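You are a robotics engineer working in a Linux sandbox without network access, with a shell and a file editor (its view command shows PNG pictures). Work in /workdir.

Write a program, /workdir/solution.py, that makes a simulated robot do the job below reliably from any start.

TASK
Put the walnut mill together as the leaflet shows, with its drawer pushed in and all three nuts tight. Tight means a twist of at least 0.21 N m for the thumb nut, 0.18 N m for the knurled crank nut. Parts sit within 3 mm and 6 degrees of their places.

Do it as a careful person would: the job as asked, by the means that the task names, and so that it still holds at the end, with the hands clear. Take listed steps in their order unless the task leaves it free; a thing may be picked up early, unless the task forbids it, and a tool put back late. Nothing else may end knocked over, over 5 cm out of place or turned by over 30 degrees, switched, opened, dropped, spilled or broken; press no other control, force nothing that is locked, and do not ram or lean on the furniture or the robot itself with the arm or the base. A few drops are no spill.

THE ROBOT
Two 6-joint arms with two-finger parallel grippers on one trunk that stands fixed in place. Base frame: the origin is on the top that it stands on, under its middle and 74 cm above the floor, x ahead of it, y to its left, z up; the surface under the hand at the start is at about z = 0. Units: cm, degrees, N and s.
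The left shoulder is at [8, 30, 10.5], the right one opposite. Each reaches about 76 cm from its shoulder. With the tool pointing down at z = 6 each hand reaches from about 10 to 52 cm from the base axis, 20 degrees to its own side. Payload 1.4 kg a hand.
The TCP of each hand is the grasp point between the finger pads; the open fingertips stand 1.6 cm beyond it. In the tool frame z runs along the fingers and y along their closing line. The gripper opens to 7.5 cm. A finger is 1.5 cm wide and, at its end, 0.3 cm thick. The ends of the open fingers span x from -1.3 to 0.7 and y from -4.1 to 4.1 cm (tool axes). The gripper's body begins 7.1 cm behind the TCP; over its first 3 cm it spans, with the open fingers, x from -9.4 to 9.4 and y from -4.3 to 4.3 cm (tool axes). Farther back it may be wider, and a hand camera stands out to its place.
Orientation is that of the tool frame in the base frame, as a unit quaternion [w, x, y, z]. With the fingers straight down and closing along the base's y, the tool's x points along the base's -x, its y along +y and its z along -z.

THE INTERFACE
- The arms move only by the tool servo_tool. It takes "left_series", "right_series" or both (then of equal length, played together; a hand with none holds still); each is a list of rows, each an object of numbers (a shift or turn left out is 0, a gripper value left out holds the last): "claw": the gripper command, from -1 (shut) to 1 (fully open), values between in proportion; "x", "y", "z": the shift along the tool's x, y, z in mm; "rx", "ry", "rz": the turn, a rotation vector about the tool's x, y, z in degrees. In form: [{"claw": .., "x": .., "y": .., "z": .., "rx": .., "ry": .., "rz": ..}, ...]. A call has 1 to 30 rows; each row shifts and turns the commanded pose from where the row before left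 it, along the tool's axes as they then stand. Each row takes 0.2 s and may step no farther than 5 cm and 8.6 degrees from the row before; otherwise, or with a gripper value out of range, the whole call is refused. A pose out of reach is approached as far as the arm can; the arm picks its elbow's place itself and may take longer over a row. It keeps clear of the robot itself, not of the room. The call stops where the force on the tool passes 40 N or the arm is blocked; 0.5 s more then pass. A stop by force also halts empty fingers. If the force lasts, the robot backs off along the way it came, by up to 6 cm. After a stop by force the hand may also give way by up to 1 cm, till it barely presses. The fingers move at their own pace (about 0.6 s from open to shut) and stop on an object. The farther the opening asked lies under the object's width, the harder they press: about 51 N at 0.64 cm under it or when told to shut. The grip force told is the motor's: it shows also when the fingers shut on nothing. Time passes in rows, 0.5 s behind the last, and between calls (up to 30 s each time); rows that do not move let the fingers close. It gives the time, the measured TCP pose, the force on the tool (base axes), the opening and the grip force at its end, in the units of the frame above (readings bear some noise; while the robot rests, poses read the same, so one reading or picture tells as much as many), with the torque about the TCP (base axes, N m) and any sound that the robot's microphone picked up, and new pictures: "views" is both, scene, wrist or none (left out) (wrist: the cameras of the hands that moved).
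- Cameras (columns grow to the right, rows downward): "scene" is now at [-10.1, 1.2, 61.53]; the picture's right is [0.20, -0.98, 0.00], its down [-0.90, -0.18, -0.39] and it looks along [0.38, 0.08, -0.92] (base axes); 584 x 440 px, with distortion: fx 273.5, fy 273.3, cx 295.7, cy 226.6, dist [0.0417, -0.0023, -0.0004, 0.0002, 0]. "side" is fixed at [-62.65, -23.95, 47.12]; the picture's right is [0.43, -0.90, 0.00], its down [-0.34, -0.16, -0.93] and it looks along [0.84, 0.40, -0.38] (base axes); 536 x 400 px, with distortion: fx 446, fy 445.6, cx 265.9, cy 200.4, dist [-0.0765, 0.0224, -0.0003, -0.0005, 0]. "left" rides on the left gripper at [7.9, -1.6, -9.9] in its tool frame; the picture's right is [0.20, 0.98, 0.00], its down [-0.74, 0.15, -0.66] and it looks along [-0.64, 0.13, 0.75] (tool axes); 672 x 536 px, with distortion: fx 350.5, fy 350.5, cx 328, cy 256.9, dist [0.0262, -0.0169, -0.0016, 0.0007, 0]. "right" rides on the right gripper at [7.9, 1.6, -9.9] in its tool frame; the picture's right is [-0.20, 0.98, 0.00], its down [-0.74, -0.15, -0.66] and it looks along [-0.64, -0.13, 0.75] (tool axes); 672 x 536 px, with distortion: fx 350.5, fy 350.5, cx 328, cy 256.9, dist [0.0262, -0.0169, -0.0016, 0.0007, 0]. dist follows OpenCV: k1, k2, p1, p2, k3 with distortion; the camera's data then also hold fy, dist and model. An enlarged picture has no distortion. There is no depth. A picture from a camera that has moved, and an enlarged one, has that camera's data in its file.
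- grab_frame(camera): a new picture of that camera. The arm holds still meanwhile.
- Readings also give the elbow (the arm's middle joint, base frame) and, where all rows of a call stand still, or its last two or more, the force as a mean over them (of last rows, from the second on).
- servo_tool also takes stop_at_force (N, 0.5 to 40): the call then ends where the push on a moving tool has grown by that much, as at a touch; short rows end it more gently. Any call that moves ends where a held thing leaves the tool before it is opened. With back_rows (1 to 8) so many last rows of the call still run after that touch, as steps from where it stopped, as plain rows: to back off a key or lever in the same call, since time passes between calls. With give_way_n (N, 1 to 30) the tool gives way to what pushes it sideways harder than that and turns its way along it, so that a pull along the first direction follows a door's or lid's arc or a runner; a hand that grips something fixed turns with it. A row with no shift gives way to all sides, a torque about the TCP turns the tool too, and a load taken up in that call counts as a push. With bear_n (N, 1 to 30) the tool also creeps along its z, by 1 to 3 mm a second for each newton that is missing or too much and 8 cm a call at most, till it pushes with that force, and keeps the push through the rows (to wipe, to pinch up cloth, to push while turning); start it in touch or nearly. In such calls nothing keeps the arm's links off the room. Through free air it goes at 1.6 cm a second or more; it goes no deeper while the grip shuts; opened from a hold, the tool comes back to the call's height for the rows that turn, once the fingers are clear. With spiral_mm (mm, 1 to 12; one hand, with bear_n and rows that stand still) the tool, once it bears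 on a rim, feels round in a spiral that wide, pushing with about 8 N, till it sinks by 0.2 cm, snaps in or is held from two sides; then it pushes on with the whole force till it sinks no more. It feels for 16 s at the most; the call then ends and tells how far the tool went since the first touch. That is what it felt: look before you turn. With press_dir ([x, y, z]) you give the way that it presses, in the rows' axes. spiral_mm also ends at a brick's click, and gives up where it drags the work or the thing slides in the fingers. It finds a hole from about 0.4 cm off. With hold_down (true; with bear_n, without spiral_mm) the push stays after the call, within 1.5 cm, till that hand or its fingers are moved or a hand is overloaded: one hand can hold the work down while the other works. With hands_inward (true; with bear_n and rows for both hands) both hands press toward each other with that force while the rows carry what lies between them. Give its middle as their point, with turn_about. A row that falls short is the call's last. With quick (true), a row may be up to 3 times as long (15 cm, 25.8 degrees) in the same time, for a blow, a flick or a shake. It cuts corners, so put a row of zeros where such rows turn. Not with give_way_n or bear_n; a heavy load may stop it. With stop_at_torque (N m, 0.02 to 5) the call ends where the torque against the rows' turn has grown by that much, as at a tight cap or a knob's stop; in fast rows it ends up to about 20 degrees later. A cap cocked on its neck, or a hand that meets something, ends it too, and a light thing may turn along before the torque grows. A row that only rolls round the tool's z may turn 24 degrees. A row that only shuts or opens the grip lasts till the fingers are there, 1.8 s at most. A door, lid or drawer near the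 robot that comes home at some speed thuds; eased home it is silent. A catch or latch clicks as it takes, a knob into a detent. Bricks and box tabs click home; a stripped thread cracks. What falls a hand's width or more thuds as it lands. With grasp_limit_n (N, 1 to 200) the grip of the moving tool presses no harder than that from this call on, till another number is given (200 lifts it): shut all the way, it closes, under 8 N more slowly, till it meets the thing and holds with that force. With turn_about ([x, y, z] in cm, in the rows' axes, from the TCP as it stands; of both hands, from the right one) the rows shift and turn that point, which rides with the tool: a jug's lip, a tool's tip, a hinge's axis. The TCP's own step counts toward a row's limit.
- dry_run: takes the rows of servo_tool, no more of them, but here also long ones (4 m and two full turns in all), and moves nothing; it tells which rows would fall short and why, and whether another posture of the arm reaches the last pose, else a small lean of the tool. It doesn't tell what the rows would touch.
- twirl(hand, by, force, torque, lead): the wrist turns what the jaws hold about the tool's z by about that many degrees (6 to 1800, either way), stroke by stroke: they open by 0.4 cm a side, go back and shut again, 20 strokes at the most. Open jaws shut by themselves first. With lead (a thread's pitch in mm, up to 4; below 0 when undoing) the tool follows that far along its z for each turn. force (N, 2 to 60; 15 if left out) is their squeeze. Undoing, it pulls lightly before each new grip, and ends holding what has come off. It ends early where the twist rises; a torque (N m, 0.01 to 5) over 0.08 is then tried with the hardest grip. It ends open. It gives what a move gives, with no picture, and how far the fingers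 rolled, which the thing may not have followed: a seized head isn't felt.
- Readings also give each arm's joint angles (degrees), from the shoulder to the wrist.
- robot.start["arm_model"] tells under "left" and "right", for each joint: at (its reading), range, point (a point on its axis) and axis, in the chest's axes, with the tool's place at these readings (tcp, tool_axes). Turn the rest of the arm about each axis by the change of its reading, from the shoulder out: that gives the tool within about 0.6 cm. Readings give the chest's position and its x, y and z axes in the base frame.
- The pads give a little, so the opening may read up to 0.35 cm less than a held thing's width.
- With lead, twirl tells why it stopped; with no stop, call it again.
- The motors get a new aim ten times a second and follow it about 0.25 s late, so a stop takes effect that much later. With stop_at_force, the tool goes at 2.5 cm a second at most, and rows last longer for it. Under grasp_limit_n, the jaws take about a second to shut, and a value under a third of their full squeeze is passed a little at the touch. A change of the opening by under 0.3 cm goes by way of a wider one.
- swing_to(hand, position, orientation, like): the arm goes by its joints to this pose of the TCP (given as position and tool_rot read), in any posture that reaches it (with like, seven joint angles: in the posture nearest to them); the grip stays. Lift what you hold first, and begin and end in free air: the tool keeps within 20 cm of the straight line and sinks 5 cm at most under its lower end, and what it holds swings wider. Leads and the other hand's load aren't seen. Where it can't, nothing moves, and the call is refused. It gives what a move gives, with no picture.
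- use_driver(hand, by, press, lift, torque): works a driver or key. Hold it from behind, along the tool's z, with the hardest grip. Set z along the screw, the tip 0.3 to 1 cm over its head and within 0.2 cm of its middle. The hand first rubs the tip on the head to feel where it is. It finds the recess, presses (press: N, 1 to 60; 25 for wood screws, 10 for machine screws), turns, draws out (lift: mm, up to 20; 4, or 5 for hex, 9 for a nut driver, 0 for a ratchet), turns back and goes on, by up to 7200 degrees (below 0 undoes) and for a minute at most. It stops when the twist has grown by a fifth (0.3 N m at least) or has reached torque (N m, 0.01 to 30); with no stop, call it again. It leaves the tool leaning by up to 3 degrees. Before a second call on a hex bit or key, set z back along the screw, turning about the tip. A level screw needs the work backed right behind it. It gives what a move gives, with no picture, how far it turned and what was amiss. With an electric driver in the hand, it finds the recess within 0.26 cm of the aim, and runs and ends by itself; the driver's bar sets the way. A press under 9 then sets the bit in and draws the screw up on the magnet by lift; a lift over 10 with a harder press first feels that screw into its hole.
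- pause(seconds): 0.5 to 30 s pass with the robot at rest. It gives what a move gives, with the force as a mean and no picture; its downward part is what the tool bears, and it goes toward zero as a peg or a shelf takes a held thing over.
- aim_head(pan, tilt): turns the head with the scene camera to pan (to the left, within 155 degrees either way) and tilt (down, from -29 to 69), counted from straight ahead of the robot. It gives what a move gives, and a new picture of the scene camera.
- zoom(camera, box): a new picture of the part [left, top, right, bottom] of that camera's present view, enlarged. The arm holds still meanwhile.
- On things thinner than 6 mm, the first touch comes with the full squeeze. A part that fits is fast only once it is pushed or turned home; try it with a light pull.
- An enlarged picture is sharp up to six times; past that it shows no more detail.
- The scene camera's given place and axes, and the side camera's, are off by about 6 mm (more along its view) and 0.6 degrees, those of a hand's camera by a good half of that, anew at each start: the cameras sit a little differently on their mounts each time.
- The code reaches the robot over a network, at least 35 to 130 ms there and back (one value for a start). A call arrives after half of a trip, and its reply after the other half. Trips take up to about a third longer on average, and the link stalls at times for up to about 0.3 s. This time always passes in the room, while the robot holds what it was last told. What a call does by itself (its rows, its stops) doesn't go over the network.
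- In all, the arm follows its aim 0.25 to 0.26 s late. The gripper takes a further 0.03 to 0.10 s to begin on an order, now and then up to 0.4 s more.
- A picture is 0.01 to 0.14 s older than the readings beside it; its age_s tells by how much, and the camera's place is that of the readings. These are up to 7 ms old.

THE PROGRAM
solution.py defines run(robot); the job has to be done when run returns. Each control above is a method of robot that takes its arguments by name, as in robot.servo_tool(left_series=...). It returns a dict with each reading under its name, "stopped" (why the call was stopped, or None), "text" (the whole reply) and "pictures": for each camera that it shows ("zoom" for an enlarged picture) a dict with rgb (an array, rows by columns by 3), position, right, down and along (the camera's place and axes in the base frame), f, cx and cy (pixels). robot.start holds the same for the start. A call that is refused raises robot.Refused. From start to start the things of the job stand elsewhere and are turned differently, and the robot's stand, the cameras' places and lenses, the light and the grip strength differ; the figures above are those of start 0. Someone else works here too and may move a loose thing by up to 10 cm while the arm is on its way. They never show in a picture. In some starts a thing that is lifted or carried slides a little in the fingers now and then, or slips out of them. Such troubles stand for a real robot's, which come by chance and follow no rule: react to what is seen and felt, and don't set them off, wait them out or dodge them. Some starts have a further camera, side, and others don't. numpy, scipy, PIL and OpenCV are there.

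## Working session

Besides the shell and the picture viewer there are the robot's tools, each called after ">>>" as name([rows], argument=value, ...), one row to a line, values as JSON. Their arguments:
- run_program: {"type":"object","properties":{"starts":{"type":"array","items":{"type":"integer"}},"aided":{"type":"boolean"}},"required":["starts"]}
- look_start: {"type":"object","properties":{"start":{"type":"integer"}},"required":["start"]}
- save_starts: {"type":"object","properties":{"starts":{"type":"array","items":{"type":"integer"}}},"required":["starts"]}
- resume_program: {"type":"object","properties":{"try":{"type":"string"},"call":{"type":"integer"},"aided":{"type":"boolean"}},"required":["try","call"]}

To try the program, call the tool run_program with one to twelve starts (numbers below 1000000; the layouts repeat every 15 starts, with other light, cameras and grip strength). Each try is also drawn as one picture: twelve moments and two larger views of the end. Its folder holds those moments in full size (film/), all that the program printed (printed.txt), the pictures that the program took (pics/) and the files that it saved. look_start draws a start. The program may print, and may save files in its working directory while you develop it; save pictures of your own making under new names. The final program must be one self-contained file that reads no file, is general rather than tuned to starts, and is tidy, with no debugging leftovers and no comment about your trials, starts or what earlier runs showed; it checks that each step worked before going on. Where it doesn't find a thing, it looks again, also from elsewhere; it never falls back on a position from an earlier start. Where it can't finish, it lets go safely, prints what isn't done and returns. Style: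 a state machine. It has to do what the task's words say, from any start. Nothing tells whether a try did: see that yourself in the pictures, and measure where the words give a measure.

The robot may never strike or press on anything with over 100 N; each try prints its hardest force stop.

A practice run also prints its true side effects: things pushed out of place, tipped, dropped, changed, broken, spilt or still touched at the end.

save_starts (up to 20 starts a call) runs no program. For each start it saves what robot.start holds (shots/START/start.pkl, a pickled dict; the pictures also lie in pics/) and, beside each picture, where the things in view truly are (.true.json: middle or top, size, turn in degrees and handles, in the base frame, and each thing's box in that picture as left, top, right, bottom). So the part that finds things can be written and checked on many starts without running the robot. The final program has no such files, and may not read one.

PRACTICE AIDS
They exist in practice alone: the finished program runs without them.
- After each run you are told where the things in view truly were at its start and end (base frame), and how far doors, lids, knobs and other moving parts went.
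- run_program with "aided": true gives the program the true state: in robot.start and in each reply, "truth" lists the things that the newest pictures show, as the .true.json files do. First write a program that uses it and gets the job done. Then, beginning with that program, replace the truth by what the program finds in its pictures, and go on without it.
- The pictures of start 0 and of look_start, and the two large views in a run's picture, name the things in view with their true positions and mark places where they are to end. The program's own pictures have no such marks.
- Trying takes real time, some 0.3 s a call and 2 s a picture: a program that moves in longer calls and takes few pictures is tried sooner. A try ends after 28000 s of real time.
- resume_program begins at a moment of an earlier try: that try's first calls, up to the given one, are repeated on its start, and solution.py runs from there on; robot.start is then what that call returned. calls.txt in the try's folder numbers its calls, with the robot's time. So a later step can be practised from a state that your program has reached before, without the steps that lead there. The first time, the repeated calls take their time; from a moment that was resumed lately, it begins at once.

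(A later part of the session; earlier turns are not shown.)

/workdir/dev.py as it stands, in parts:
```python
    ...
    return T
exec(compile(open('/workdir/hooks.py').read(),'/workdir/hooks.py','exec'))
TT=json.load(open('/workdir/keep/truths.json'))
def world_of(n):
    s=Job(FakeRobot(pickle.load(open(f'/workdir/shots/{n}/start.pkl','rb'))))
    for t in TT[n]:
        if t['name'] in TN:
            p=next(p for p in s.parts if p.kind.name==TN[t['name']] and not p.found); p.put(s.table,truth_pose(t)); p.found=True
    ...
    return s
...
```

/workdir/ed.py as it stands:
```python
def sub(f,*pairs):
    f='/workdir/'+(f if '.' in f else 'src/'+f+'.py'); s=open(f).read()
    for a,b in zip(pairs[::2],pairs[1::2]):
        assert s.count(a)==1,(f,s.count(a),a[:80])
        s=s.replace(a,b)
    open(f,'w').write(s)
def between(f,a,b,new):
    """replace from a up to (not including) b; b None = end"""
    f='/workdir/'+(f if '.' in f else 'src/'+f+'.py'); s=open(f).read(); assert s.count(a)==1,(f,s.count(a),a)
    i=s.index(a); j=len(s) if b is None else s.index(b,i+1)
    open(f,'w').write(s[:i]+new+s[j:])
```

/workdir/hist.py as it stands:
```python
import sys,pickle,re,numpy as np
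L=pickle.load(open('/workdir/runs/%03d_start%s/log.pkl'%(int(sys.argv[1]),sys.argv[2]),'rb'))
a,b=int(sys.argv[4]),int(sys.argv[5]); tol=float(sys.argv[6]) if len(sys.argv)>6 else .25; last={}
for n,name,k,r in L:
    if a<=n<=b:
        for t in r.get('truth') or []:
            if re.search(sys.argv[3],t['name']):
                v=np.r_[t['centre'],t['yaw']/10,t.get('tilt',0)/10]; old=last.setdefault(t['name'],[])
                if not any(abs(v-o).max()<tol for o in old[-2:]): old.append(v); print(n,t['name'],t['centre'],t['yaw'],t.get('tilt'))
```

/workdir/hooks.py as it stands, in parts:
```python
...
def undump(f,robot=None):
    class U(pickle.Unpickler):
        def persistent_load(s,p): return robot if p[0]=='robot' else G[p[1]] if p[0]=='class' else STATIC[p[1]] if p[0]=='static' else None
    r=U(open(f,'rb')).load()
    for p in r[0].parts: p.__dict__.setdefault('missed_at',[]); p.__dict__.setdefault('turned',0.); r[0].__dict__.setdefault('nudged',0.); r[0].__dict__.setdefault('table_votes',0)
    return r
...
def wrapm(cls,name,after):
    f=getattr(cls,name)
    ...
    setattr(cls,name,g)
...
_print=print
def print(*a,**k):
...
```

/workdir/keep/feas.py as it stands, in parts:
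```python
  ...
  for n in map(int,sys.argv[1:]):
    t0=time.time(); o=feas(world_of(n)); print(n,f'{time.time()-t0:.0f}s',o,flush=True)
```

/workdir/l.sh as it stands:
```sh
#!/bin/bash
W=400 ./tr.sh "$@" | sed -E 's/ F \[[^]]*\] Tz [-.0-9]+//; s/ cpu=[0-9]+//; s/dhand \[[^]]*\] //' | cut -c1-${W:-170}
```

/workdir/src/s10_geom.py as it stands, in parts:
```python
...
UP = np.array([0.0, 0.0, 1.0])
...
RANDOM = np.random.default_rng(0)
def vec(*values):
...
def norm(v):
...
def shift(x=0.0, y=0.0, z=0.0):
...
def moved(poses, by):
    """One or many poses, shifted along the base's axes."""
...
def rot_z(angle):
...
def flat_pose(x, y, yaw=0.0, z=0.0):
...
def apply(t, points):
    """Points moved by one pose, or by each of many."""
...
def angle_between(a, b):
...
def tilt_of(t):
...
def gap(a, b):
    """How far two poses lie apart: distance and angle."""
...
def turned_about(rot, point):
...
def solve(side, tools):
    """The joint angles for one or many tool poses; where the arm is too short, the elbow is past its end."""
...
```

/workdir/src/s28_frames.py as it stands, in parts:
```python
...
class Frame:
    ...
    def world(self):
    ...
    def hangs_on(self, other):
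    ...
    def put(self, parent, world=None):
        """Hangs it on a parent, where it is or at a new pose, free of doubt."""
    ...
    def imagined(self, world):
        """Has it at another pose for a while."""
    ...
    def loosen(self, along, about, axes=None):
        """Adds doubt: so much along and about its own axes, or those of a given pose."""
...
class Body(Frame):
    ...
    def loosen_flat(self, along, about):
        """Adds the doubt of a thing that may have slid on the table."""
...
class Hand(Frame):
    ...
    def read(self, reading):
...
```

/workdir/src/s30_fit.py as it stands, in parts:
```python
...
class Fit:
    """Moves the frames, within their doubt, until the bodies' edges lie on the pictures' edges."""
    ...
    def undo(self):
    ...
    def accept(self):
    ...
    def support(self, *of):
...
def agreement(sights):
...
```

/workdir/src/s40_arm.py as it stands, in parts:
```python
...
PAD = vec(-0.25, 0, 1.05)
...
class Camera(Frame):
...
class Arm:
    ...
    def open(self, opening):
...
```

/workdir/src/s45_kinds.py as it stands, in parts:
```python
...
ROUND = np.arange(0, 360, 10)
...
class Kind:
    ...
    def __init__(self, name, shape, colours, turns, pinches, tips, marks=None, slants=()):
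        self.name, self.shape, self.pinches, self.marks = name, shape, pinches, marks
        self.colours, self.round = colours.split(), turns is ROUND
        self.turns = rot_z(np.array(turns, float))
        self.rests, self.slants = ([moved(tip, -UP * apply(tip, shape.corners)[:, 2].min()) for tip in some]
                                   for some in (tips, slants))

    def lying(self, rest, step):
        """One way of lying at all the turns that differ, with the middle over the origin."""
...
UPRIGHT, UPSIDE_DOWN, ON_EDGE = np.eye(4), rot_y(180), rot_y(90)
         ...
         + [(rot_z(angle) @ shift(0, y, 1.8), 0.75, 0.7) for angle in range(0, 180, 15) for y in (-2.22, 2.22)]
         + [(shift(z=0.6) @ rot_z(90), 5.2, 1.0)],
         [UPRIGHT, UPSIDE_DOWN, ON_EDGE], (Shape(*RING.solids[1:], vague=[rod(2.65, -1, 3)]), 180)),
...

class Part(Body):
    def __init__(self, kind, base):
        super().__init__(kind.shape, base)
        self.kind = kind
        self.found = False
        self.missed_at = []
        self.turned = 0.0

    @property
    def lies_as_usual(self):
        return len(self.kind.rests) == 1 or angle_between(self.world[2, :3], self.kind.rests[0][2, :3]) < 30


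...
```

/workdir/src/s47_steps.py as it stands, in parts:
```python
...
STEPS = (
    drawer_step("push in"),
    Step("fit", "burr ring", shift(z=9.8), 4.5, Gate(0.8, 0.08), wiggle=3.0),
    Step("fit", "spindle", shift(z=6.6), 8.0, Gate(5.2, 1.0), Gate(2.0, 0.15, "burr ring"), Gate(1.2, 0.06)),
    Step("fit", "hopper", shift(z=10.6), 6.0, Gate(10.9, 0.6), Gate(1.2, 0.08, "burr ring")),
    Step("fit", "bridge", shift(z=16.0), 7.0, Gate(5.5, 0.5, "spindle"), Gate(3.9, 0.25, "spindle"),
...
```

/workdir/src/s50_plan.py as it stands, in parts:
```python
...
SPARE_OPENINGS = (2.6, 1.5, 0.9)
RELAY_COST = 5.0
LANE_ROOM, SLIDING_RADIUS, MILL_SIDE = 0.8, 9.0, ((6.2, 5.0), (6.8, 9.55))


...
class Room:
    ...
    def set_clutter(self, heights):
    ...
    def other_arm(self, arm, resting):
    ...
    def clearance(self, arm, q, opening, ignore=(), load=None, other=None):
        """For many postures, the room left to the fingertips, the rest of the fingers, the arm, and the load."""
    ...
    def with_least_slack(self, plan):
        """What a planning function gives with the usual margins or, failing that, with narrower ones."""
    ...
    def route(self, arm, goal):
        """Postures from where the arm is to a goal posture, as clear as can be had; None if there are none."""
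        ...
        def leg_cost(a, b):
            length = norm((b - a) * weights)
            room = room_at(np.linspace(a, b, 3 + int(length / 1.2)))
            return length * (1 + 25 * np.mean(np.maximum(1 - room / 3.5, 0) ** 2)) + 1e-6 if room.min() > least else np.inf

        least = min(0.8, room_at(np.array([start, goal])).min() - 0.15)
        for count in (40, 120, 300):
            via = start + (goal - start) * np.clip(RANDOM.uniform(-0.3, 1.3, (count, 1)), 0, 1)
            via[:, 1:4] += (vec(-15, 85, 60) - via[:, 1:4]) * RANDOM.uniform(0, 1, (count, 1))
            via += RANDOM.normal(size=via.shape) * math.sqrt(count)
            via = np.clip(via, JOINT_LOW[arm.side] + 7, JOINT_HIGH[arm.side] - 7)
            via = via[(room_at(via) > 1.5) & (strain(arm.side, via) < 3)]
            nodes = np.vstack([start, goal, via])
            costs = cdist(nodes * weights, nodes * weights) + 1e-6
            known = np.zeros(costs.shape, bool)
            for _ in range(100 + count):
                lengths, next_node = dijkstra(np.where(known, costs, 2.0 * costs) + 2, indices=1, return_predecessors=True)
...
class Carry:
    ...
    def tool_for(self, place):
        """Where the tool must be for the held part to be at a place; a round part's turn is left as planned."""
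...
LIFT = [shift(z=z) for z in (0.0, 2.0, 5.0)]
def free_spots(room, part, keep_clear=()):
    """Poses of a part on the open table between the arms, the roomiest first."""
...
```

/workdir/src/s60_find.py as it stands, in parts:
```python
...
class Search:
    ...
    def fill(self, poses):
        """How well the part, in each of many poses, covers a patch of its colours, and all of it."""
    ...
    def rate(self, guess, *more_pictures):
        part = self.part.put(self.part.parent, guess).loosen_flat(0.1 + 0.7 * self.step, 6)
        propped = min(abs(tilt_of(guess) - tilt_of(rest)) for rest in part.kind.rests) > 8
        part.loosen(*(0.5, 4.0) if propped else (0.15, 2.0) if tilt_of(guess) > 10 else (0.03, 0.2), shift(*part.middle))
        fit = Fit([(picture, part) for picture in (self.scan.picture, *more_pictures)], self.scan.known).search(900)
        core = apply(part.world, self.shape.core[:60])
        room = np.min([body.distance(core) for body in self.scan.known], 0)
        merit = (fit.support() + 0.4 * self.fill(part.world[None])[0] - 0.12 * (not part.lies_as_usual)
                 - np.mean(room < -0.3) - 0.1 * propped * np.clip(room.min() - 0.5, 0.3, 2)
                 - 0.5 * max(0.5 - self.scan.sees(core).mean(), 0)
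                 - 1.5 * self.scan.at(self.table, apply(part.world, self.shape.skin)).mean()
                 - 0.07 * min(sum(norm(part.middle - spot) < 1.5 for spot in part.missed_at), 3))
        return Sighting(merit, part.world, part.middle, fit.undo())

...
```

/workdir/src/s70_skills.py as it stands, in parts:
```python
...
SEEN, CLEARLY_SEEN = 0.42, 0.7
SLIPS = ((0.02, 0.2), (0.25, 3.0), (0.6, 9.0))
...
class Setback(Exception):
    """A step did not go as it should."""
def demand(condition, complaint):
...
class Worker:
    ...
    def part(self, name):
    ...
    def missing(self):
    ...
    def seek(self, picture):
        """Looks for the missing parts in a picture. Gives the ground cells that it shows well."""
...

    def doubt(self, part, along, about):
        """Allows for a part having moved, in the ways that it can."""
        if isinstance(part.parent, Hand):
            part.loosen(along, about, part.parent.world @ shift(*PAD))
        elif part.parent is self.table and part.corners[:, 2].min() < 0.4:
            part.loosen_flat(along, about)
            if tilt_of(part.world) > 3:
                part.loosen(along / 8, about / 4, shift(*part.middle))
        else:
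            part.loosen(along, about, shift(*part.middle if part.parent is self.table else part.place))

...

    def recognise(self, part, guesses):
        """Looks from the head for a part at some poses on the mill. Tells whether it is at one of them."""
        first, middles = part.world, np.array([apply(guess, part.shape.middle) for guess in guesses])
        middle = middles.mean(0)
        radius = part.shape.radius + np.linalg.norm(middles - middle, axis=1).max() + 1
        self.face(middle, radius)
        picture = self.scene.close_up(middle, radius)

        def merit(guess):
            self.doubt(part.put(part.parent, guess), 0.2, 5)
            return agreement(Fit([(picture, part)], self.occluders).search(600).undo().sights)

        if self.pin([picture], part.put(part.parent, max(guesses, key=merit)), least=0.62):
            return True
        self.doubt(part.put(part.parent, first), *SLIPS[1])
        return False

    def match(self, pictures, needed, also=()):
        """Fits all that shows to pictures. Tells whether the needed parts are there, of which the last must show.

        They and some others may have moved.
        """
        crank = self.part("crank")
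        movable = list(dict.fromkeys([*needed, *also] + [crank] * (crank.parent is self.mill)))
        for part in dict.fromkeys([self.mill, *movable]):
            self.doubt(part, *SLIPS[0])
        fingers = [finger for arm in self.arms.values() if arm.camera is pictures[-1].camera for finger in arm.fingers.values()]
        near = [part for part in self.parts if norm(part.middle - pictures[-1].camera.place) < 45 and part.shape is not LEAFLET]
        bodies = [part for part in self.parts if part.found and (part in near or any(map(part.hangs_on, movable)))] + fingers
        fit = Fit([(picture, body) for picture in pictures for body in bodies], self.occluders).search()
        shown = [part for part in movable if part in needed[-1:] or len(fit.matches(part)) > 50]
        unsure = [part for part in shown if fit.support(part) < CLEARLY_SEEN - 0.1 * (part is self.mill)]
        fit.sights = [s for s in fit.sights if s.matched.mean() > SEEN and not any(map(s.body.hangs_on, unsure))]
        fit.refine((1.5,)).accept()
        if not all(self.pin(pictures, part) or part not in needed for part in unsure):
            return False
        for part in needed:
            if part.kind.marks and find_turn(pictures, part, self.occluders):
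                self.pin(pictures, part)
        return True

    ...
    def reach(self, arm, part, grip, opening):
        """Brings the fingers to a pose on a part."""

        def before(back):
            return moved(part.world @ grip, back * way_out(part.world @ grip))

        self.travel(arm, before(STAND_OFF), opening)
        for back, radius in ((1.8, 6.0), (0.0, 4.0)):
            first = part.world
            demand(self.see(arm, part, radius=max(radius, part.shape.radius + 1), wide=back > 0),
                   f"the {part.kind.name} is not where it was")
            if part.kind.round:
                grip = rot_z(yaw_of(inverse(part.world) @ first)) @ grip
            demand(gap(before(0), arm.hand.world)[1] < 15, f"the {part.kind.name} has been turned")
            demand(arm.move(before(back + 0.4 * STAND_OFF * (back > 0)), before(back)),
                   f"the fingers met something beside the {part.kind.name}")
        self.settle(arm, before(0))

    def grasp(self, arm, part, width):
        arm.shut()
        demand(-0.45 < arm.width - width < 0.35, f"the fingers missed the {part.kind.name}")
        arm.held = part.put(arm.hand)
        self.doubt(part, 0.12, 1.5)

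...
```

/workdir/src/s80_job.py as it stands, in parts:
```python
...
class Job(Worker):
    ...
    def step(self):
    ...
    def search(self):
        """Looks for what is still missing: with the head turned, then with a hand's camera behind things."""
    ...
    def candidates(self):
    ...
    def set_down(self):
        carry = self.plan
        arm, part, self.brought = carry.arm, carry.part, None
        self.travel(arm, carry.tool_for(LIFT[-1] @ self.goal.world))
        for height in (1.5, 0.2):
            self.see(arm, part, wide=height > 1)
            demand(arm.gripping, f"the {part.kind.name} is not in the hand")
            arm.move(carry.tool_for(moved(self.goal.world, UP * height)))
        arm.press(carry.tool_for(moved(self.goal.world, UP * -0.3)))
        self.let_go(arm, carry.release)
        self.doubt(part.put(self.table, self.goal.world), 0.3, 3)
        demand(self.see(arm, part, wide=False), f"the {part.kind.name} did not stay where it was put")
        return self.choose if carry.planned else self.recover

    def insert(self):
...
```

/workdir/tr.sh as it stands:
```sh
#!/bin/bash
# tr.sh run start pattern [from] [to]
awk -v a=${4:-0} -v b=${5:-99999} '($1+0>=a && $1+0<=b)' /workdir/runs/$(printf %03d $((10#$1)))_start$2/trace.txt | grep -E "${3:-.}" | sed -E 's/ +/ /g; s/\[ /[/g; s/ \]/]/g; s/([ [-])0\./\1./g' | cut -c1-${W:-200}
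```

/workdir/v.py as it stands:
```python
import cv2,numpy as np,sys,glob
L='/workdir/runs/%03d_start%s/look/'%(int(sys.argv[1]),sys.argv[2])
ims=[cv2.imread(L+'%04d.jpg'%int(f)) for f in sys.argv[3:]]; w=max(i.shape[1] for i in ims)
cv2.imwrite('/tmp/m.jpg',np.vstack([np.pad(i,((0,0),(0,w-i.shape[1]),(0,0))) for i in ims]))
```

```bash
cd /workdir && ./l.sh 36 77 'LOOK|!!' 540 600 | cut -c1-175;  ./l.sh 36 77 . 810 842 | cut -c1-175; python3 hist.py 36 77 'thumb nut' 775 850 0.15 | grep -v "21\.[45]"; python3 v.py 36 77 548 587 821 2>&1 | tail -1; ls runs/036_start77/look | grep -E "05[4-9].*jpg|08[0-3].*jpg" | tr '\n' ' '
```

```text
540 LOOK True 4 thumb n=0.68 .9/0.3/0.8/0.7 dlocal [-.04 .03 .07 1.62 -.19 .13] true-est [-.07 -.34 -.26] tilt 0/1.0
545 LOOK True 4 thumb n=0.56 .7/0.5/0.6 dlocal [.39 -.08 -.35 -.06 .02 1.78] true-est [-.05 -.51 .36] tilt 180/0.1
548 LOOK True 4 thumb n=0.57 .4/0.6 dlocal [-.07 .19 -.01 .02 .01 -6.01] true-est [.03 -.69 .37] tilt 180/0.1
559 LOOK True 4 thumb n=0.62 .8/0.6 dlocal [.2 -.5 -.18 .12 -.4 -.27] true-est [-.15 -.43 .46] tilt 179/1.1
564 LOOK True 1 base=0.82 .8/0.8 dlocal [.02 -. . -. -. .25] true-est [. -.3 -.14] tilt 0/0.3
568 LOOK True 4 thumb n=0.61 .8/0.6/0.6/0.5 dlocal [-.03 .06 .02 -.15 -.01 7.52] true-est [-. -.31 .24] tilt 180/0.9
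573 LOOK True 4 thumb n=0.56 .8/0.4/0.5 dlocal [-.01 .03 . .45 .09 -.34] true-est [.01 -.38 .33] tilt 180/0.5
585 LOOK True 4 thumb n=0.68 .7/0.7/0.7/0.6 dlocal [-.02 -.06 -.57 .3 .44 -.04] true-est [.03 -.33 .29] tilt 180/0.5
591 LOOK True 1 thumb n=0.72 base=0.76 .7/0.7/0.7 dlocal [.01 .01 -. .21 .03 -.06] true-est [.03 -.33 .29] tilt 180/0.6
597 LOOK True 1 thumb n=0.80 base=0.78 .8/0.8/0.8 dlocal [-. -.02 -.02 -.44 -.18 .03] true-est [.04 -.33 .31] tilt 180/0.4
810 CHART [25. 45.] [-25. 45.]
810 STATE choose thumb nut t=1992 mem=568 
810 STATE fetch thumb nut t=1999 mem=568 thumb nut left cost 1.1 final True w 2.96 pad [. . 1.1] q [-81. -27. 126. 33. -27. -23.] -> [-82. -27. 125. 33. -28. -23.]
811 move<travel l 26 pad [15.4 3.04 23.23] lag [.1 .06 .14] w 5.6 
814 LOOK True 1 thumb n=0.73 base=0.74 .9/0.7/0.6 dlocal [-.01 -.01 . -.1 -.12 .] true-est [-.03 -.35 .26] tilt 180/0.9
815 move<reach l 6 pad [16.53 1.62 19.43] lag [-.12 .13 .] w 5.6 
817 LOOK True 4 thumb n=0.57 .0/0.6 dlocal [-. . -.02 -.08 -.14 -.] true-est [-.02 -.36 .28] tilt 180/0.9
818 move<reach l 3 pad [17.22 .83 17.72] lag [-.01 -.03 -.11] w 5.6 
819 shut<grasp l 2 pad [17.28 .73 18.2] lag [.06 -.08 .49] w 2.8 
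820 !! stopped in row 9 (left hand): the held thing left the tool; the commanded pose is now the measured one
821 move<fetch l 9 pad [17.33 .6 22.54] lag [.02 . -.01] w .0 off [.07 -.18 3.93] rot [.26 -.05 -.05]
821 PRINT fetch: the thumb nut is not in the hand
821 STATE recover thumb nut t=2020 mem=568 
821 STATE unload thumb nut t=2021 mem=568 
822 relax<unload l 4 pad [17.33 .61 22.54] lag [. .01 .] w .0 off [.07 -.17 3.92] rot [.26 -.05 -.05]
823 relax<let_go l 4 pad [17.34 .61 22.54] lag [.01 . .] w 2.0 
824 move<let_go l 7 pad [15.31 2.68 27.61] lag [-.02 -.06 -.16] w 2.0 
824 STATE recover thumb nut t=2023 mem=568 
824 STATE survey thumb nut t=2023 mem=568 
825 move<travel l 26 pad [32.01 42.19 35.46] lag [.02 .06 .02] w 2.0 
835 FIND thumb nut False pre .00 [] 
836 STATE search thumb nut t=2038 mem=568 
842 CHART [25. 45.] [-25. 45.]
842 STATE choose thumb nut t=2045 mem=568 
842 STATE screw thumb nut t=2045 mem=568 
842 STATE advance thumb nut t=2045 mem=568 
842 STATE choose thumb nut t=2045 mem=568 
842 STATE fetch crank t=2051 mem=568 crank right cost 6.1 final True w 2.52 pad [8.25 . 3.] q [-9. 18. 114. 17. 42. 47.] -> [63. -21. 107. 56. 35. 37.]
775 thumb nut [17.2, 0.6, 20.3] 27.0 179
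776 thumb nut [17.2, 0.5, 19.4] 27.0 179
777 thumb nut [17.2, 0.5, 18.2] 27.0 179
778 thumb nut [17.2, 0.5, 17.7] 27.0 180
819 thumb nut [17.3, 0.5, 18.0] 28.0 177
820 thumb nut [17.2, 0.5, 17.7] 26.0 180
AttributeError: 'NoneType' object has no attribute 'shape'
0081.jpg 0540.jpg 0545.jpg 0548.jpg 0559.jpg 0564.jpg 0568.jpg 0573.jpg 0585.jpg 0591.jpg 0597.jpg 0804_seek.jpg 0814.jpg 0817.jpg 0835_seek.jpg 
```

```bash
cd /workdir && ./l.sh 36 75 'STATE (fetch|set_d|survey|check|push)|PRINT|FIND|DROP|PROP|CRASH' 100 | cut -c1-175 | sed 's/ mem=[0-9]*//'; python3 hist.py 36 75 'burr ring|hopper|bridge' 150 700 3.0 | head -30
```

```text
127 STATE push drawer t=253 
127 STATE check drawer t=253 
134 STATE push drawer t=271 
148 STATE check drawer t=307 
154 STATE fetch burr ring t=329 burr ring left cost 6.6 final True w .75 pad [1.92 -1.11 1.8] q [26. 7. 128. 8. 13. 16.] -> [-36. -14. 123. 37. 22. 29.]
168 DROP 9 32 [41.74 31.04 18.85]
178 PRINT insert: the burr ring or the mill is not where it was
181 STATE survey burr ring t=390 
193 FIND hopper False pre .38 [] 
194 FIND burr ring True pre .98 ['1.11/0.82 e8.6 T0'] [42.71 37.98 1.]
205 FIND hopper False pre .41 [] 
217 FIND hopper True pre 1.03 ['1.04/0.87 e7.8 T0'] [52.88 38.61 2.72]
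222 STATE fetch burr ring t=450 burr ring left cost 7.4 final True w .75 pad [1.92 1.11 1.8] q [13. 2. 133. 5. -7. -8.] -> [-46. -15. 123. 37. -21. -28.]
256 STATE fetch spindle t=542 spindle right cost 16.1 final False w 1.2 pad [. . 7.8] q [128. -7. 135. 38. 3. -17.] -> [67. 9. 118. 44. 7. 36.]
271 STATE set_down spindle t=620 
271 PRINT set_down: the right arm finds no clear way
274 STATE set_down spindle t=644 
287 STATE survey spindle t=705 
304 STATE fetch spindle t=754 spindle right cost 8.8 final True w 1.2 pad [. . 9.] q [-16. -2. 138. 38. -21. 104.] -> [38. 13. 107. 8. -66. -36.]
349 STATE fetch hopper t=863 hopper left cost 2.3 final True w .3 pad [-3.18 2.67 4.95] q [7. 14. 121. -5. -26. -20.] -> [-48. -28. 131. 28. -29. -23.]
363 DROP 5 22 [50.33 30.99 16.65]
371 PRINT insert: the hopper or the mill is not where it was
374 STATE survey hopper t=901 
387 FIND hopper True pre .94 ['1.00/0.85 e6.8 T0'] [50.26 31.3 2.72]
393 STATE fetch hopper t=928 hopper left cost 5.5 final True w .3 pad [1.42 -3.9 4.95] q [-. 6. 131. -9. -20. -15.] -> [-58. -18. 122. 47. -48. -53.]
431 STATE fetch bridge t=1022 bridge right cost 13.3 final False w 3.0 pad [-2.5 . .95] q [31. -15. 142. 53. -. 37.] -> [22. 7. 122. 51. -. -68.]
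444 STATE set_down bridge t=1055 
457 STATE fetch bridge t=1086 bridge right cost 5.6 final True w 3.0 pad [. . .95] q [-6. 5. 126. 53. -35. -98.] -> [59. 18. 76. 52. 5. 8.]
469 DROP 15 26 [34.78 -7. 19.65]
477 PRINT insert: the bridge or the mill is not where it was
480 STATE survey bridge t=1131 
493 FIND bridge True pre 1.17 ['1.21/0.92 e23.8 T0'] [35.49 -7.58 .49]
494 FIND thumb nut True pre 1.11 ['1.12/0.81 e5.6 T0'] [28.47 -3.41 .69]
500 STATE fetch bridge t=1170 bridge right cost 9.2 final True w 3.0 pad [. -. .95] q [35. 3. 135. 3. -7. -8.] -> [59. 13. 85. 43. 6. 8.]
557 STATE fetch bushing t=1303 bushing right cost 6.2 final True w 2.6 pad [. . 1.98] q [34. 21. 111. 7. -21. -23.] -> [50. 14. 82. 46. -27. -30.]
620 STATE fetch thumb nut t=1497 thumb nut right cost 2.8 final True w 2.96 pad [-. . 1.1] q [46. -13. 144. 45. -40. -84.] -> [51. 6. 89. 52. -24. -31.]
657 STATE fetch thumb nut t=1601 thumb nut right cost 11.2 final True w 2.96 pad [. . 1.1] q [43. -3. 143. -2. -18. -18.] -> [60. 23. 72. 43. 15. 15.]
697 STATE fetch crank t=1690 crank left cost 9.7 final True w 2.52 pad [8.25 . 3.] q [-81. 27. 95. 59. 45. 92.] -> [-31. 5. 83. 54. 28. 32.]
707 PRINT fetch: the fingers met something beside the crank
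709 STATE survey crank t=1718 
727 STATE fetch crank t=1761 crank left cost 13.0 final False w 2.6 pad [-. -. .92] q [-71. 16. 115. 50. 15. -91.] -> [3. 31. 94. 55. 15. -93.]
740 STATE set_down crank t=1787 
754 STATE fetch crank t=1817 crank left cost 5.4 final True w 2.6 pad [-. -. .92] q [-2. 25. 99. 44. 28. 67.] -> [-39. -5. 93. 63. 5. 8.]
800 STATE fetch crank nut t=1923 crank nut left cost 4.3 final True w 2.54 pad [-. . 1.1] q [-. -18. 147. 24. -23. -39.] -> [-41. -9. 96. 59. . .]
817 DROP 13 23 [32.81 14.28 23.66]
825 PRINT insert: the crank nut or the mill is not where it was
828 STATE survey crank nut t=1978 
842 FIND crank nut False pre .61 ['0.48/0.54 e55.8 T88'] 
855 FIND crank nut False pre .60 ['0.38/0.46 e56.7 T87'] 
867 FIND crank nut False pre .55 ['0.51/0.41 e58.2 T0'] 
869 FIND crank nut False pre .43 [] 
871 FIND crank nut False pre .48 [] 
873 FIND crank nut False pre .00 [] 
875 FIND crank nut False pre .47 [] 
878 FIND crank nut False pre .06 [] 
882 FIND crank nut False pre .14 [] 
886 FIND crank nut False pre .00 [] 
890 FIND crank nut False pre .00 [] 
897 PRINT choose: no crank nut is to be seen
897 STATE survey crank nut t=2130 
908 FIND crank nut False pre .41 [] 
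915 STATE fetch crank nut t=2162 crank nut right cost 2.4 final True w 2.54 pad [. . 1.1] q [69. 12. 83. 48. 36. 38.] -> [69. 11. 84. 42. 39. 34.]
919 PRINT fetch: the crank nut is not where it was
919 STATE survey crank nut t=2173 
937 STATE fetch crank nut t=2208 crank nut right cost 4.6 final True w 2.54 pad [-. -. 1.1] q [73. 3. 104. 20. 46. 29.] -> [61. -7. 118. . 12. 4.]
951 PRINT fetch: the fingers missed the crank nut
954 STATE survey crank nut t=2251 
972 STATE fetch crank nut t=2301 crank nut left cost 6.9 final True w 2.54 pad [. . 1.1] q [-62. -32. 136. 15. -41. -20.] -> [-49. -37. 136. 12. -16. -6.]
972 PRINT until 10 2301
150 burr ring [41.8, 46.5, 1.0] 126.0 0
150 mill hopper [45.5, 36.1, 2.7] -45.0 0
150 bridge bar [15.1, -19.8, 0.5] -7.0 0
155 mill hopper [53.3, 38.8, 2.7] -46.0 0
165 burr ring [41.1, 46.0, 4.7] 128.0 2
169 burr ring [42.6, 37.5, 1.0] 84.0 0
232 burr ring [41.8, 37.5, 4.5] 81.0 2
236 burr ring [31.1, 8.9, 14.6] 47.0 1
249 burr ring [30.6, 8.3, 10.9] 48.0 0
360 mill hopper [52.2, 38.5, 6.0] -51.0 1
364 mill hopper [50.1, 30.9, 2.7] -67.0 0
404 mill hopper [48.9, 30.8, 6.3] -76.0 2
408 mill hopper [31.1, 8.6, 27.1] -98.0 1
418 mill hopper [30.5, 8.3, 23.5] -96.0 0
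419 mill hopper [30.5, 8.4, 15.2] -95.0 0
442 bridge bar [15.5, -19.7, 4.3] -7.0 12
445 bridge bar [31.1, -25.9, 5.7] 86.0 3
449 bridge bar [31.8, -26.1, 2.2] 90.0 1
470 bridge bar [35.3, -7.7, 0.5] 46.0 0
515 bridge bar [34.1, -8.8, 3.6] 45.0 4
519 bridge bar [31.0, 8.3, 24.8] 48.0 1
529 bridge bar [30.5, 8.4, 21.2] 48.0 0
543 bridge bar [30.6, 8.3, 18.1] 49.0 0
```

```bash
cd /workdir && ./l.sh 36 75 . 268 276; ./l.sh 36 75 . 697 709;  python3 hist.py 36 75 'mill crank' 690 720 0.1; export OMP_NUM_THREADS=1; cat > /tmp/a.py <<'E'
exec(open('/workdir/dev.py').read())
s,_=undump('runs/036_start75/ck/0271_set_down.pkl'); s.room.set_clutter(s.room.heights)
c=s.plan; a=c.arm; g=solve(a.side,c.tool_for(LIFT[-1]@s.goal.world)); load=apply(a.held.local,a.held.shape.skin)
print(a.posture,g); print(s.room.clearance(a,np.linspace(a.posture,g,12),a.width,load=load,other=s.room.other_arm(a,False)).T)
for k in range(3):
    t0=time.time(); r=s.room.route(a,g); print(time.time()-t0,r)
E
python3 /tmp/a.py
```

```text
268 shut<grasp r 2 pad [-6.81 -10.27 1.03] lag [-.03 -.03 -.03] w 1.12 
269 move<fetch r 7 pad [-6.65 -10.47 5.32] lag [.15 -.19 -.74] w 1.12 off [-37.41 -7.55 4.04] rot [-2.95 -24.95 110.81]
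271 LOOK True 1 spindle=0.74 .8/0.7 dlocal [-.06 -.07 .03 -.11 .5 1.53] true-est [.12 .05 -.02] tilt 95/95.2
271 STATE set_down spindle t=620 mem=501 
271 PRINT set_down: the right arm finds no clear way
271 STATE recover spindle t=627 mem=501 
271 STATE unload spindle t=627 mem=501 
272 relax<unload r 4 pad [-6.62 -10.47 5.38] lag [-.02 .02 .03] w 1.12 off [-37.4 -7.63 4.09] rot [-1.75 -3.2 114.33]
274 LOOK True 1 spindle=0.73 .8/0.7 dlocal [-.01 -.01 -. -.04 .07 .71] true-est [.15 .11 .04] tilt 95/95.0
274 STATE set_down spindle t=644 mem=501 
276 move<travel r 57 pad [33.29 -26.22 6.57] lag [-.5 .1 .5] w 1.12 off [-.51 .12 5.56] rot [.62 -.37 .11]
697 LOOK True 1 thumb n=0.77 base=0.77 .8/0.8/0.7/0.7 dlocal [.01 .03 -.01 .22 -.61 .1] true-est [-.12 -.15 -.13] tilt 0/0.6
697 STATE choose thumb nut t=1677 mem=505 
697 STATE screw thumb nut t=1677 mem=505 
697 STATE advance thumb nut t=1677 mem=505 
697 STATE choose thumb nut t=1677 mem=505 
697 STATE fetch crank t=1690 mem=505 crank left cost 9.7 final True w 2.52 pad [8.25 . 3.] q [-81. 27. 95. 59. 45. 92.] -> [-31. 5. 83. 54. 28. 32.]
698 move<travel r 23 pad [32.99 -39.77 36.15] lag [.04 -.06 .71] w 5.54 
700 move<travel l 46 pad [4.84 -8.24 8.47] lag [-.06 -.01 -.02] w 4.01 
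702 LOOK True 1 crank=0.78 .8/0.7 dlocal [.01 -. . .04 .04 -.2] true-est [.01 .02 -.04] tilt 0/0.4
703 move<reach l 6 pad [3.25 -8.45 4.88] lag [.03 -.04 .21] w 4.01 
705 LOOK True 4 crank=0.69 .7/0.7 dlocal [-. -.01 . . .02 -.] true-est [.02 .01 -.04] tilt 0/0.4
706 !! left hand out of reach, approached as far as the arm can: row 1 (row 1: the arm would meet the robot's body; short by .6 cm and .0 degrees)
707 move<reach l 3 pad [3.18 -8.32 4.65] lag [.05 .02 .03] w 4.01 
707 PRINT fetch: the fingers met something beside the crank
707 STATE recover crank t=1716 mem=505 
708 relax<let_go l 4 pad [3.19 -8.29 4.62] lag [.01 .03 -.02] w 5.51 
709 move<let_go l 7 pad [5.38 -8.02 9.77] lag [-.2 -.01 -.32] w 5.51 
709 STATE survey crank t=1718 mem=505 
690 mill crank [5.5, -5.6, 2.2] -136.0 0
[127.92  -9.24 126.54  51.75   2.76 -16.82] [ 67.88   8.   107.36  57.74   9.15  37.53]
[[ 4.61  3.74  1.74 -0.46 -1.65 -1.69 -1.31  1.29  3.09  4.69  5.41  5.39]
 [ 5.25  2.64 -0.41 -3.28 -2.89 -2.86 -2.01  0.26  1.59  3.71  5.42  3.91]
 [ 2.41 -0.47 -3.39 -6.24 -3.76 -3.46 -2.28 -0.5   1.06  3.49  3.93  2.59]
 [ 4.65  3.67  1.1  -1.48 -3.27 -2.46 -1.5   1.82  2.99  4.57  4.3   3.22]]
9.619704723358154 None
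9.829276084899902 None
6.198378801345825 [[127.92  -9.24 126.54  51.75   2.76 -16.82]
 [126.57 -29.9  117.65  81.     5.23 -27.81]
 [ 77.67  -9.76  99.73  73.99  14.73  19.9 ]
 [ 67.88   8.   107.36  57.74   9.15  37.53]]
```

```bash
cd /workdir && cat > /tmp/e.py <<'E'
from ed import *
sub('s50_plan',"via[:, 1:4] += (vec(-15, 85, 60) - via[:, 1:4]) * RANDOM.uniform(0, 1, (count, 1))",
"via[:, 1:4] += (RANDOM.choice([RAISED, RAISED, TUCKED], count) - via[:, 1:4]) * RANDOM.uniform(0, 1, (count, 1))",
"RELAY_COST = 5.0\n","RELAY_COST = 5.0\nRAISED, TUCKED = (-15, 85, 60), (-35, 120, 80)  # Shoulder, elbow and pitch.\n")
sub('s45_kinds',"""        self.colours, self.round = colours.split(), turns is ROUND
""","""        self.colours, self.round = colours.split(), turns is ROUND
        self.flip = turned_about(UPSIDE_DOWN, shape.middle)
""",
"""class Part(Body):
    def __init__(self, kind, base):
        super().__init__(kind.shape, base)
        self.kind = kind
        self.found = False
""",'''class Part(Body):
    """handled: it has been lifted and not set down since, so it may have fallen any way up."""

    def __init__(self, kind, base):
        super().__init__(kind.shape, base)
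        self.kind = kind
        self.found = self.handled = False
''')
sub('s60_find',"0.12 * (not part.lies_as_usual)","0.12 * (not part.lies_as_usual and not part.handled)")
between('s70_skills',"    def doubt(self","    def recognise(self",'''    def on_table(self, part):
        return part.parent is self.table and part.corners[:, 2].min() < 0.4

    def doubt(self, part, along, about):
        """Allows for a part having moved, in the ways that it can."""
        if isinstance(part.parent, Hand):
            part.loosen(along, about, part.parent.world @ shift(*PAD))
        elif self.on_table(part):
            part.loosen_flat(along, about)
            if tilt_of(part.world) > 3:
                part.loosen(along / 8, about / 4, shift(*part.middle))
        else:
            part.loosen(along, about, shift(*part.middle if part.parent is self.table else part.place))

    def pin(self, pictures, part, least=SEEN):
        """Fits one part and what hangs on it, allowing for ever wider slips. Tells whether it is there."""
        pairs = [(picture, body) for picture in pictures for body in self.parts if body.hangs_on(part)]
        corners, prior, merits = apply(part.local, part.shape.corners), part.belief.covariance.copy(), {}
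        for slip in SLIPS:
            self.doubt(part, *slip)
            fit = Fit(pairs, self.occluders).search()
            moved_by = np.linalg.norm(apply(part.local, part.shape.corners) - corners, axis=1).max()
            merits[fit.undo()] = agreement(fit.sights) - 0.025 * len(merits) - min(0.08 * moved_by, 0.12)
        if part.handled and self.on_table(part):
            with part.imagined(part.world @ part.kind.flip):
                flipped = Fit(pairs, self.occluders).search().undo()
            if agreement(flipped.sights) > max(agreement(fit.sights) for fit in merits) + 0.04:
                merits = {flipped: 1.0}
        best = max(merits, key=merits.get)
        if best.support() < least:
            part.belief.covariance = prior
            return False
        best.accept()
        return True

''')
sub('s70_skills',"""        unsure = [part for part in shown if fit.support(part) < CLEARLY_SEEN - 0.1 * (part is self.mill)]
""","""        unsure = [part for part in shown
                  if fit.support(part) < CLEARLY_SEEN - 0.1 * (part is self.mill) or (part.handled and self.on_table(part))]
""","        arm.held = part.put(arm.hand)\n","        arm.held, part.handled = part.put(arm.hand), True\n")
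sub('s80_job',"""did not stay where it was put")
""","""did not stay where it was put")
        part.handled = False
""")
sub('hooks.py',"p.__dict__.setdefault('turned',0.);","p.__dict__.setdefault('turned',0.); p.__dict__.setdefault('handled',False);")
E
PYTHONPATH=. python3 /tmp/e.py; export OMP_NUM_THREADS=1; cat > /tmp/a.py <<'E'
exec(open('/workdir/dev.py').read())
R=[]; wrapm(Fit,'search',lambda s,r,*a: R.append(agreement(s.sights)))
for f in sys.argv[1:]:
    r,n=f.split(':')
    s,P,needed,a,k=undump(f'runs/036_start{r}/look/{int(n):04d}.pkl'); p=needed[-1]; p.handled=True; R.clear(); t=tilt_of(p.world)
    print(f,p.kind.name,s.match(P,needed,*a,**k),np.array(R),round(t),round(tilt_of(p.world)),flush=True)
E
./l.sh 36 77 LOOK 402 412 | cut -c1-60;./l.sh 36 77 LOOK 502 510 | cut -c1-60; ./l.sh 36 75 LOOK 222 230 | cut -c1-60; ./l.sh 36 75 LOOK 393 402 | cut -c1-60; ls runs/036_start77/look/*seek.pkl; python3 /tmp/a.py 77:545 77:548
```

```text
402 LOOK True 4 drawer=0.66 .7/0.6 dlocal [.08 -.05 . . . .1
406 LOOK True 1 bushing=0.71 base=0.84 .8/0.6/0.7 dlocal [.2
409 LOOK True 4 bushing=0.64 .7/0.6 dlocal [.02 .02 -.02 .41
506 LOOK True 1 thumb n=0.86 .8/0.8/0.8 dlocal [. -. -. .06 
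509 LOOK True 1 thumb n=0.87 .9/0.8 dlocal [-. -. -. -.01 .0
226 LOOK True 1 burr ri=0.75 .9/0.7/0.6 dlocal [-.02 .06 . .
229 LOOK True 4 burr ri=0.68 .7/0.7 dlocal [-.01 -.02 .01 .0
397 LOOK True 1 hopper=0.83 base=0.92 .8/0.9/0.8 dlocal [.02
400 LOOK True 1 hopper=0.81 base=0.92 .8/0.8 dlocal [.02 -. 
runs/036_start77/look/0026_seek.pkl
runs/036_start77/look/0063_seek.pkl
runs/036_start77/look/0153_seek.pkl
runs/036_start77/look/0370_seek.pkl
runs/036_start77/look/0495_seek.pkl
runs/036_start77/look/0609_seek.pkl
runs/036_start77/look/0682_seek.pkl
runs/036_start77/look/0744_seek.pkl
runs/036_start77/look/0804_seek.pkl
runs/036_start77/look/0835_seek.pkl
runs/036_start77/look/0876_seek.pkl
77:545 thumb nut True [0.65 0.43 0.43 0.42 0.53] 0 180
77:548 thumb nut True [0.66 0.29 0.44 0.31 0.29] 0 0
```

```bash
cd /workdir && export OMP_NUM_THREADS=1; python3 /tmp/a.py 77:406 77:409 77:506 77:509 75:226 75:229 75:397 75:400 > /tmp/o1 & cat > /tmp/b.py <<'E'
exec(open('/workdir/dev.py').read())
s,P=undump('runs/036_start77/look/0495_seek.pkl'); s.room.set_clutter(s.room.heights)
p=s.missing[0]; p.handled=True
f=sorted(glob.glob('runs/036_start77/pics/*496*.png')); print(f, len(glob.glob('runs/036_start77/pics/*')))
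wrapm(Search,'rate',lambda s,r,g,*m: r.merit>.5 and _print(len(m),round(r.merit,2),round(r.fit.support(),2),r.middle,round(tilt_of(r.pose))))
Camera.close_up=lambda c,*a: P
s.seek(P)
E
python3 /tmp/b.py; wait; cat /tmp/o1; python3 v.py 36 77 545 548
```

```text
[] 1130
0 1.01 0.7 [ 44.95 -14.88   0.7 ] 0
0 1.01 0.7 [ 44.97 -14.92   0.69] 0
0 0.98 0.67 [ 44.98 -14.81   0.7 ] 0
0 1.06 0.73 [ 45.45 -15.01   0.66] 179
0 1.06 0.73 [ 45.52 -14.96   0.61] 179
0 0.84 0.49 [ 44.34 -14.81   1.46] 92
0 0.97 0.63 [ 44.71 -14.93   1.48] 88
0 1.02 0.68 [ 44.81 -14.81   1.41] 89
1 1.08 0.75 [ 45.47 -15.02   0.63] 179
1 1.08 0.75 [ 45.52 -15.03   0.57] 178
1 1.04 0.71 [ 44.89 -14.85   1.31] 88
1 1.01 0.69 [ 44.96 -14.89   0.69] 0
1 1.01 0.7 [ 44.95 -14.88   0.7 ] 0
1 1.01 0.69 [ 44.96 -14.87   0.7 ] 0
1 1.05 0.72 [ 44.83 -14.87   1.37] 87
1 0.9 0.57 [ 44.36 -14.74   1.39] 94
1 1.09 0.76 [ 45.49 -15.02   0.61] 178
77:406 bushing True [0.62 0.51 0.53 0.52 0.27] 87 87
77:409 bushing True [0.62 0.45 0.47 0.49 0.26] 87 87
77:506 thumb nut True [0.71 0.73 0.74 0.73 0.43] 0 1
77:509 thumb nut True [0.69 0.7  0.71 0.71 0.26] 1 1
75:226 burr ring True [0.62 0.57 0.57 0.56 0.53] 0 0
75:229 burr ring True [0.58 0.5  0.5  0.5  0.47] 0 0
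75:397 hopper True [0.67 0.61 0.61 0.62 0.24] 0 0
75:400 hopper True [0.71 0.68 0.68 0.65 0.27] 0 0
```

View /tmp/m.jpg

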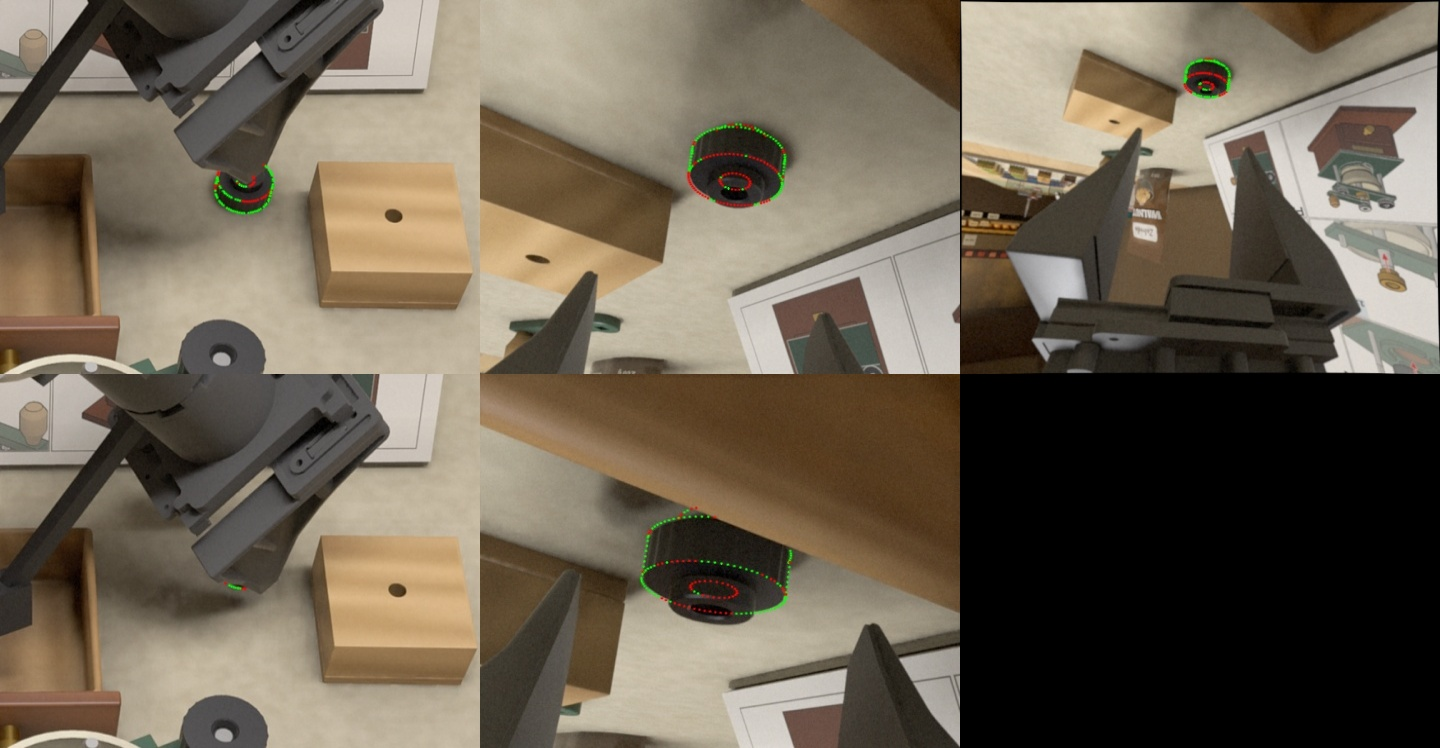

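```bash
cd /workdir && cat > /tmp/e.py <<'E'
from ed import *
sub('s60_find',"        merit = (fit.support() + 0.4 * self.fill(part.world[None])[0] - 0.12 * (not part.lies_as_usual and not part.handled)\n",
"        merit = (fit.support() + 0.4 * self.fill(part.world[None])[0]\n                 - (0.03 if part.handled else 0.12) * (not part.lies_as_usual)\n")
between('s70_skills',"        corners, prior, merits =","        best = max(merits",'''        starts = [part.world] + [part.world @ part.kind.flip] * self.has_fallen(part)
        prior, merits = part.belief.covariance.copy(), {}
        for k, slip in enumerate(SLIPS):
            self.doubt(part, *slip)
            for start in starts:
                with part.imagined(start):
                    corners = apply(part.local, part.shape.corners)
                    fit = Fit(pairs, self.occluders).search()
                    moved_by = np.linalg.norm(apply(part.local, part.shape.corners) - corners, axis=1).max()
                    merits[fit.undo()] = agreement(fit.sights) - 0.025 * k - min(0.08 * moved_by, 0.12)
''')
sub('s70_skills',"""        unsure = [part for part in shown
                  if fit.support(part) < CLEARLY_SEEN - 0.1 * (part is self.mill) or (part.handled and self.on_table(part))]
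""","""        unsure = [p for p in shown if fit.support(p) < CLEARLY_SEEN - 0.1 * (p is self.mill) or self.has_fallen(p)]
""","""        return part.parent is self.table and part.corners[:, 2].min() < 0.4
""","""        return part.parent is self.table and bool(part.corners[:, 2].min() < 0.4)

    def has_fallen(self, part):
        return part.handled and self.on_table(part)
""",
"""            demand(gap(before(0), arm.hand.world)[1] < 15, f"the {part.kind.name} has been turned")
""","""            if gap(before(0), arm.hand.world)[1] > 15:
                part.missed_at.clear()
                raise Setback(f"the {part.kind.name} lies another way round")
""")
E
PYTHONPATH=. python3 /tmp/e.py; export OMP_NUM_THREADS=1; python3 /tmp/a.py 77:545 77:548 75:226 75:229 > /tmp/o1 &
cat > keep/flip.py <<'E'
exec(open('/workdir/dev.py').read())
for n in map(int,sys.argv[1:]):
  for k in (1,3,4,5,6,9):
    for ri in (1,2):
        s=world_of(n)
        for s.done,step in enumerate(STEPS[:k]):
            if s.done!=8: [p for p in s.loose_parts if p.kind.name==step.name][-1].put(s.mill,s.part(step.holder).world@step.seat)
        s.done=k; p=s.candidates[0]
        for q in s.candidates[1:]: q.found=False
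        if ri>=len(p.kind.rests): continue
        spot=free_spots(s.room,p)[0]; L=p.kind.lying(p.kind.rests[ri],30); p.put(s.table,moved(L[RANDOM.integers(len(L))],spot*(1,1,0))); o=''; t0=time.time()
        for it in range(6):
            c=s.room.with_least_slack(s.plan_step)
            if not c: o+=' NONE'; break
            o+=f' {c.arm.side[0]}{c.cost:.0f}(w{c.width} {angle_between(c.tools[0][:3,2],-UP):.0f}>{angle_between(c.tools[1][:3,2],-UP):.0f} T{tilt_of(c.goal):.0f})'
            if c.final: break
            p.put(s.table,c.goal)
        print(n,p.kind.name,ri,o,f'{time.time()-t0:.0f}s',flush=True)
E
timeout 560 python3 keep/flip.py 6; wait; cat /tmp/o1
```

```text
6 burr ring 1  NONE 278s
6 burr ring 2  l13(w5.2 15>15 T90) r6(w5.2 5>85 T0) 28s
6 hopper 1  r16(w6.6 60>44 T77) r6(w0.3 28>55 T0) 81s
6 hopper 2  r11(w6.6 31>21 T77) l3(w0.3 23>55 T0) 20s
6 bridge 1  NONE 0s
6 bushing 1  r17(w2.6 45>45 T90) r3(w2.6 15>75 T0) 111s
6 bushing 2  r3(w2.6 15>75 T0) 2s
77:545 thumb nut True [0.65 0.43 0.51 0.43 0.53 0.42 0.53] 0 180
77:548 thumb nut True [0.66 0.29 0.19 0.47 0.27 0.32 0.3 ] 0 0
75:226 burr ring True [0.62 0.56 0.53 0.57 0.53 0.56 0.53] 0 0
75:229 burr ring True [0.58 0.5  0.47 0.5  0.47 0.5  0.47] 0 0
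```

```bash
cd /workdir && cat > /tmp/e.py <<'E'
from ed import *
sub('s45_kinds',"+ [(shift(z=0.6) @ rot_z(90), 5.2, 1.0)],","+ [(flat_pose(0, 0, angle, 0.6), 5.2, 1.0) for angle in (30, 90, 150)],")
sub('keep/flip.py',"for n in map(int,sys.argv[1:]):\n  for k in (1,3,4,5,6,9):\n    for ri in (1,2):","for n in [int(sys.argv[1])]:\n  for k,ri in eval(sys.argv[2]):\n    if 1:")
E
PYTHONPATH=. python3 /tmp/e.py; export OMP_NUM_THREADS=1; timeout 400 python3 keep/flip.py 6 "[(1,1),(9,1),(9,2),(9,3)]" > /tmp/o1 &  timeout 400 python3 keep/flip.py 6 "[(6,2),(6,1),(0,1)]"; wait; cat /tmp/o1
```

```text
6 thumb nut 2  r3(w2.96 15>75 T0) 5s
6 thumb nut 1  r12(w2.96 45>45 T90) r0(w2.96 5>85 T0) 134s
6 drawer 1  l21(w0.35 7>7 T177) l16(w1.15 35>55 T90) r6(w1.15 40>50 T0) 56s
6 burr ring 1  NONE 302s
```

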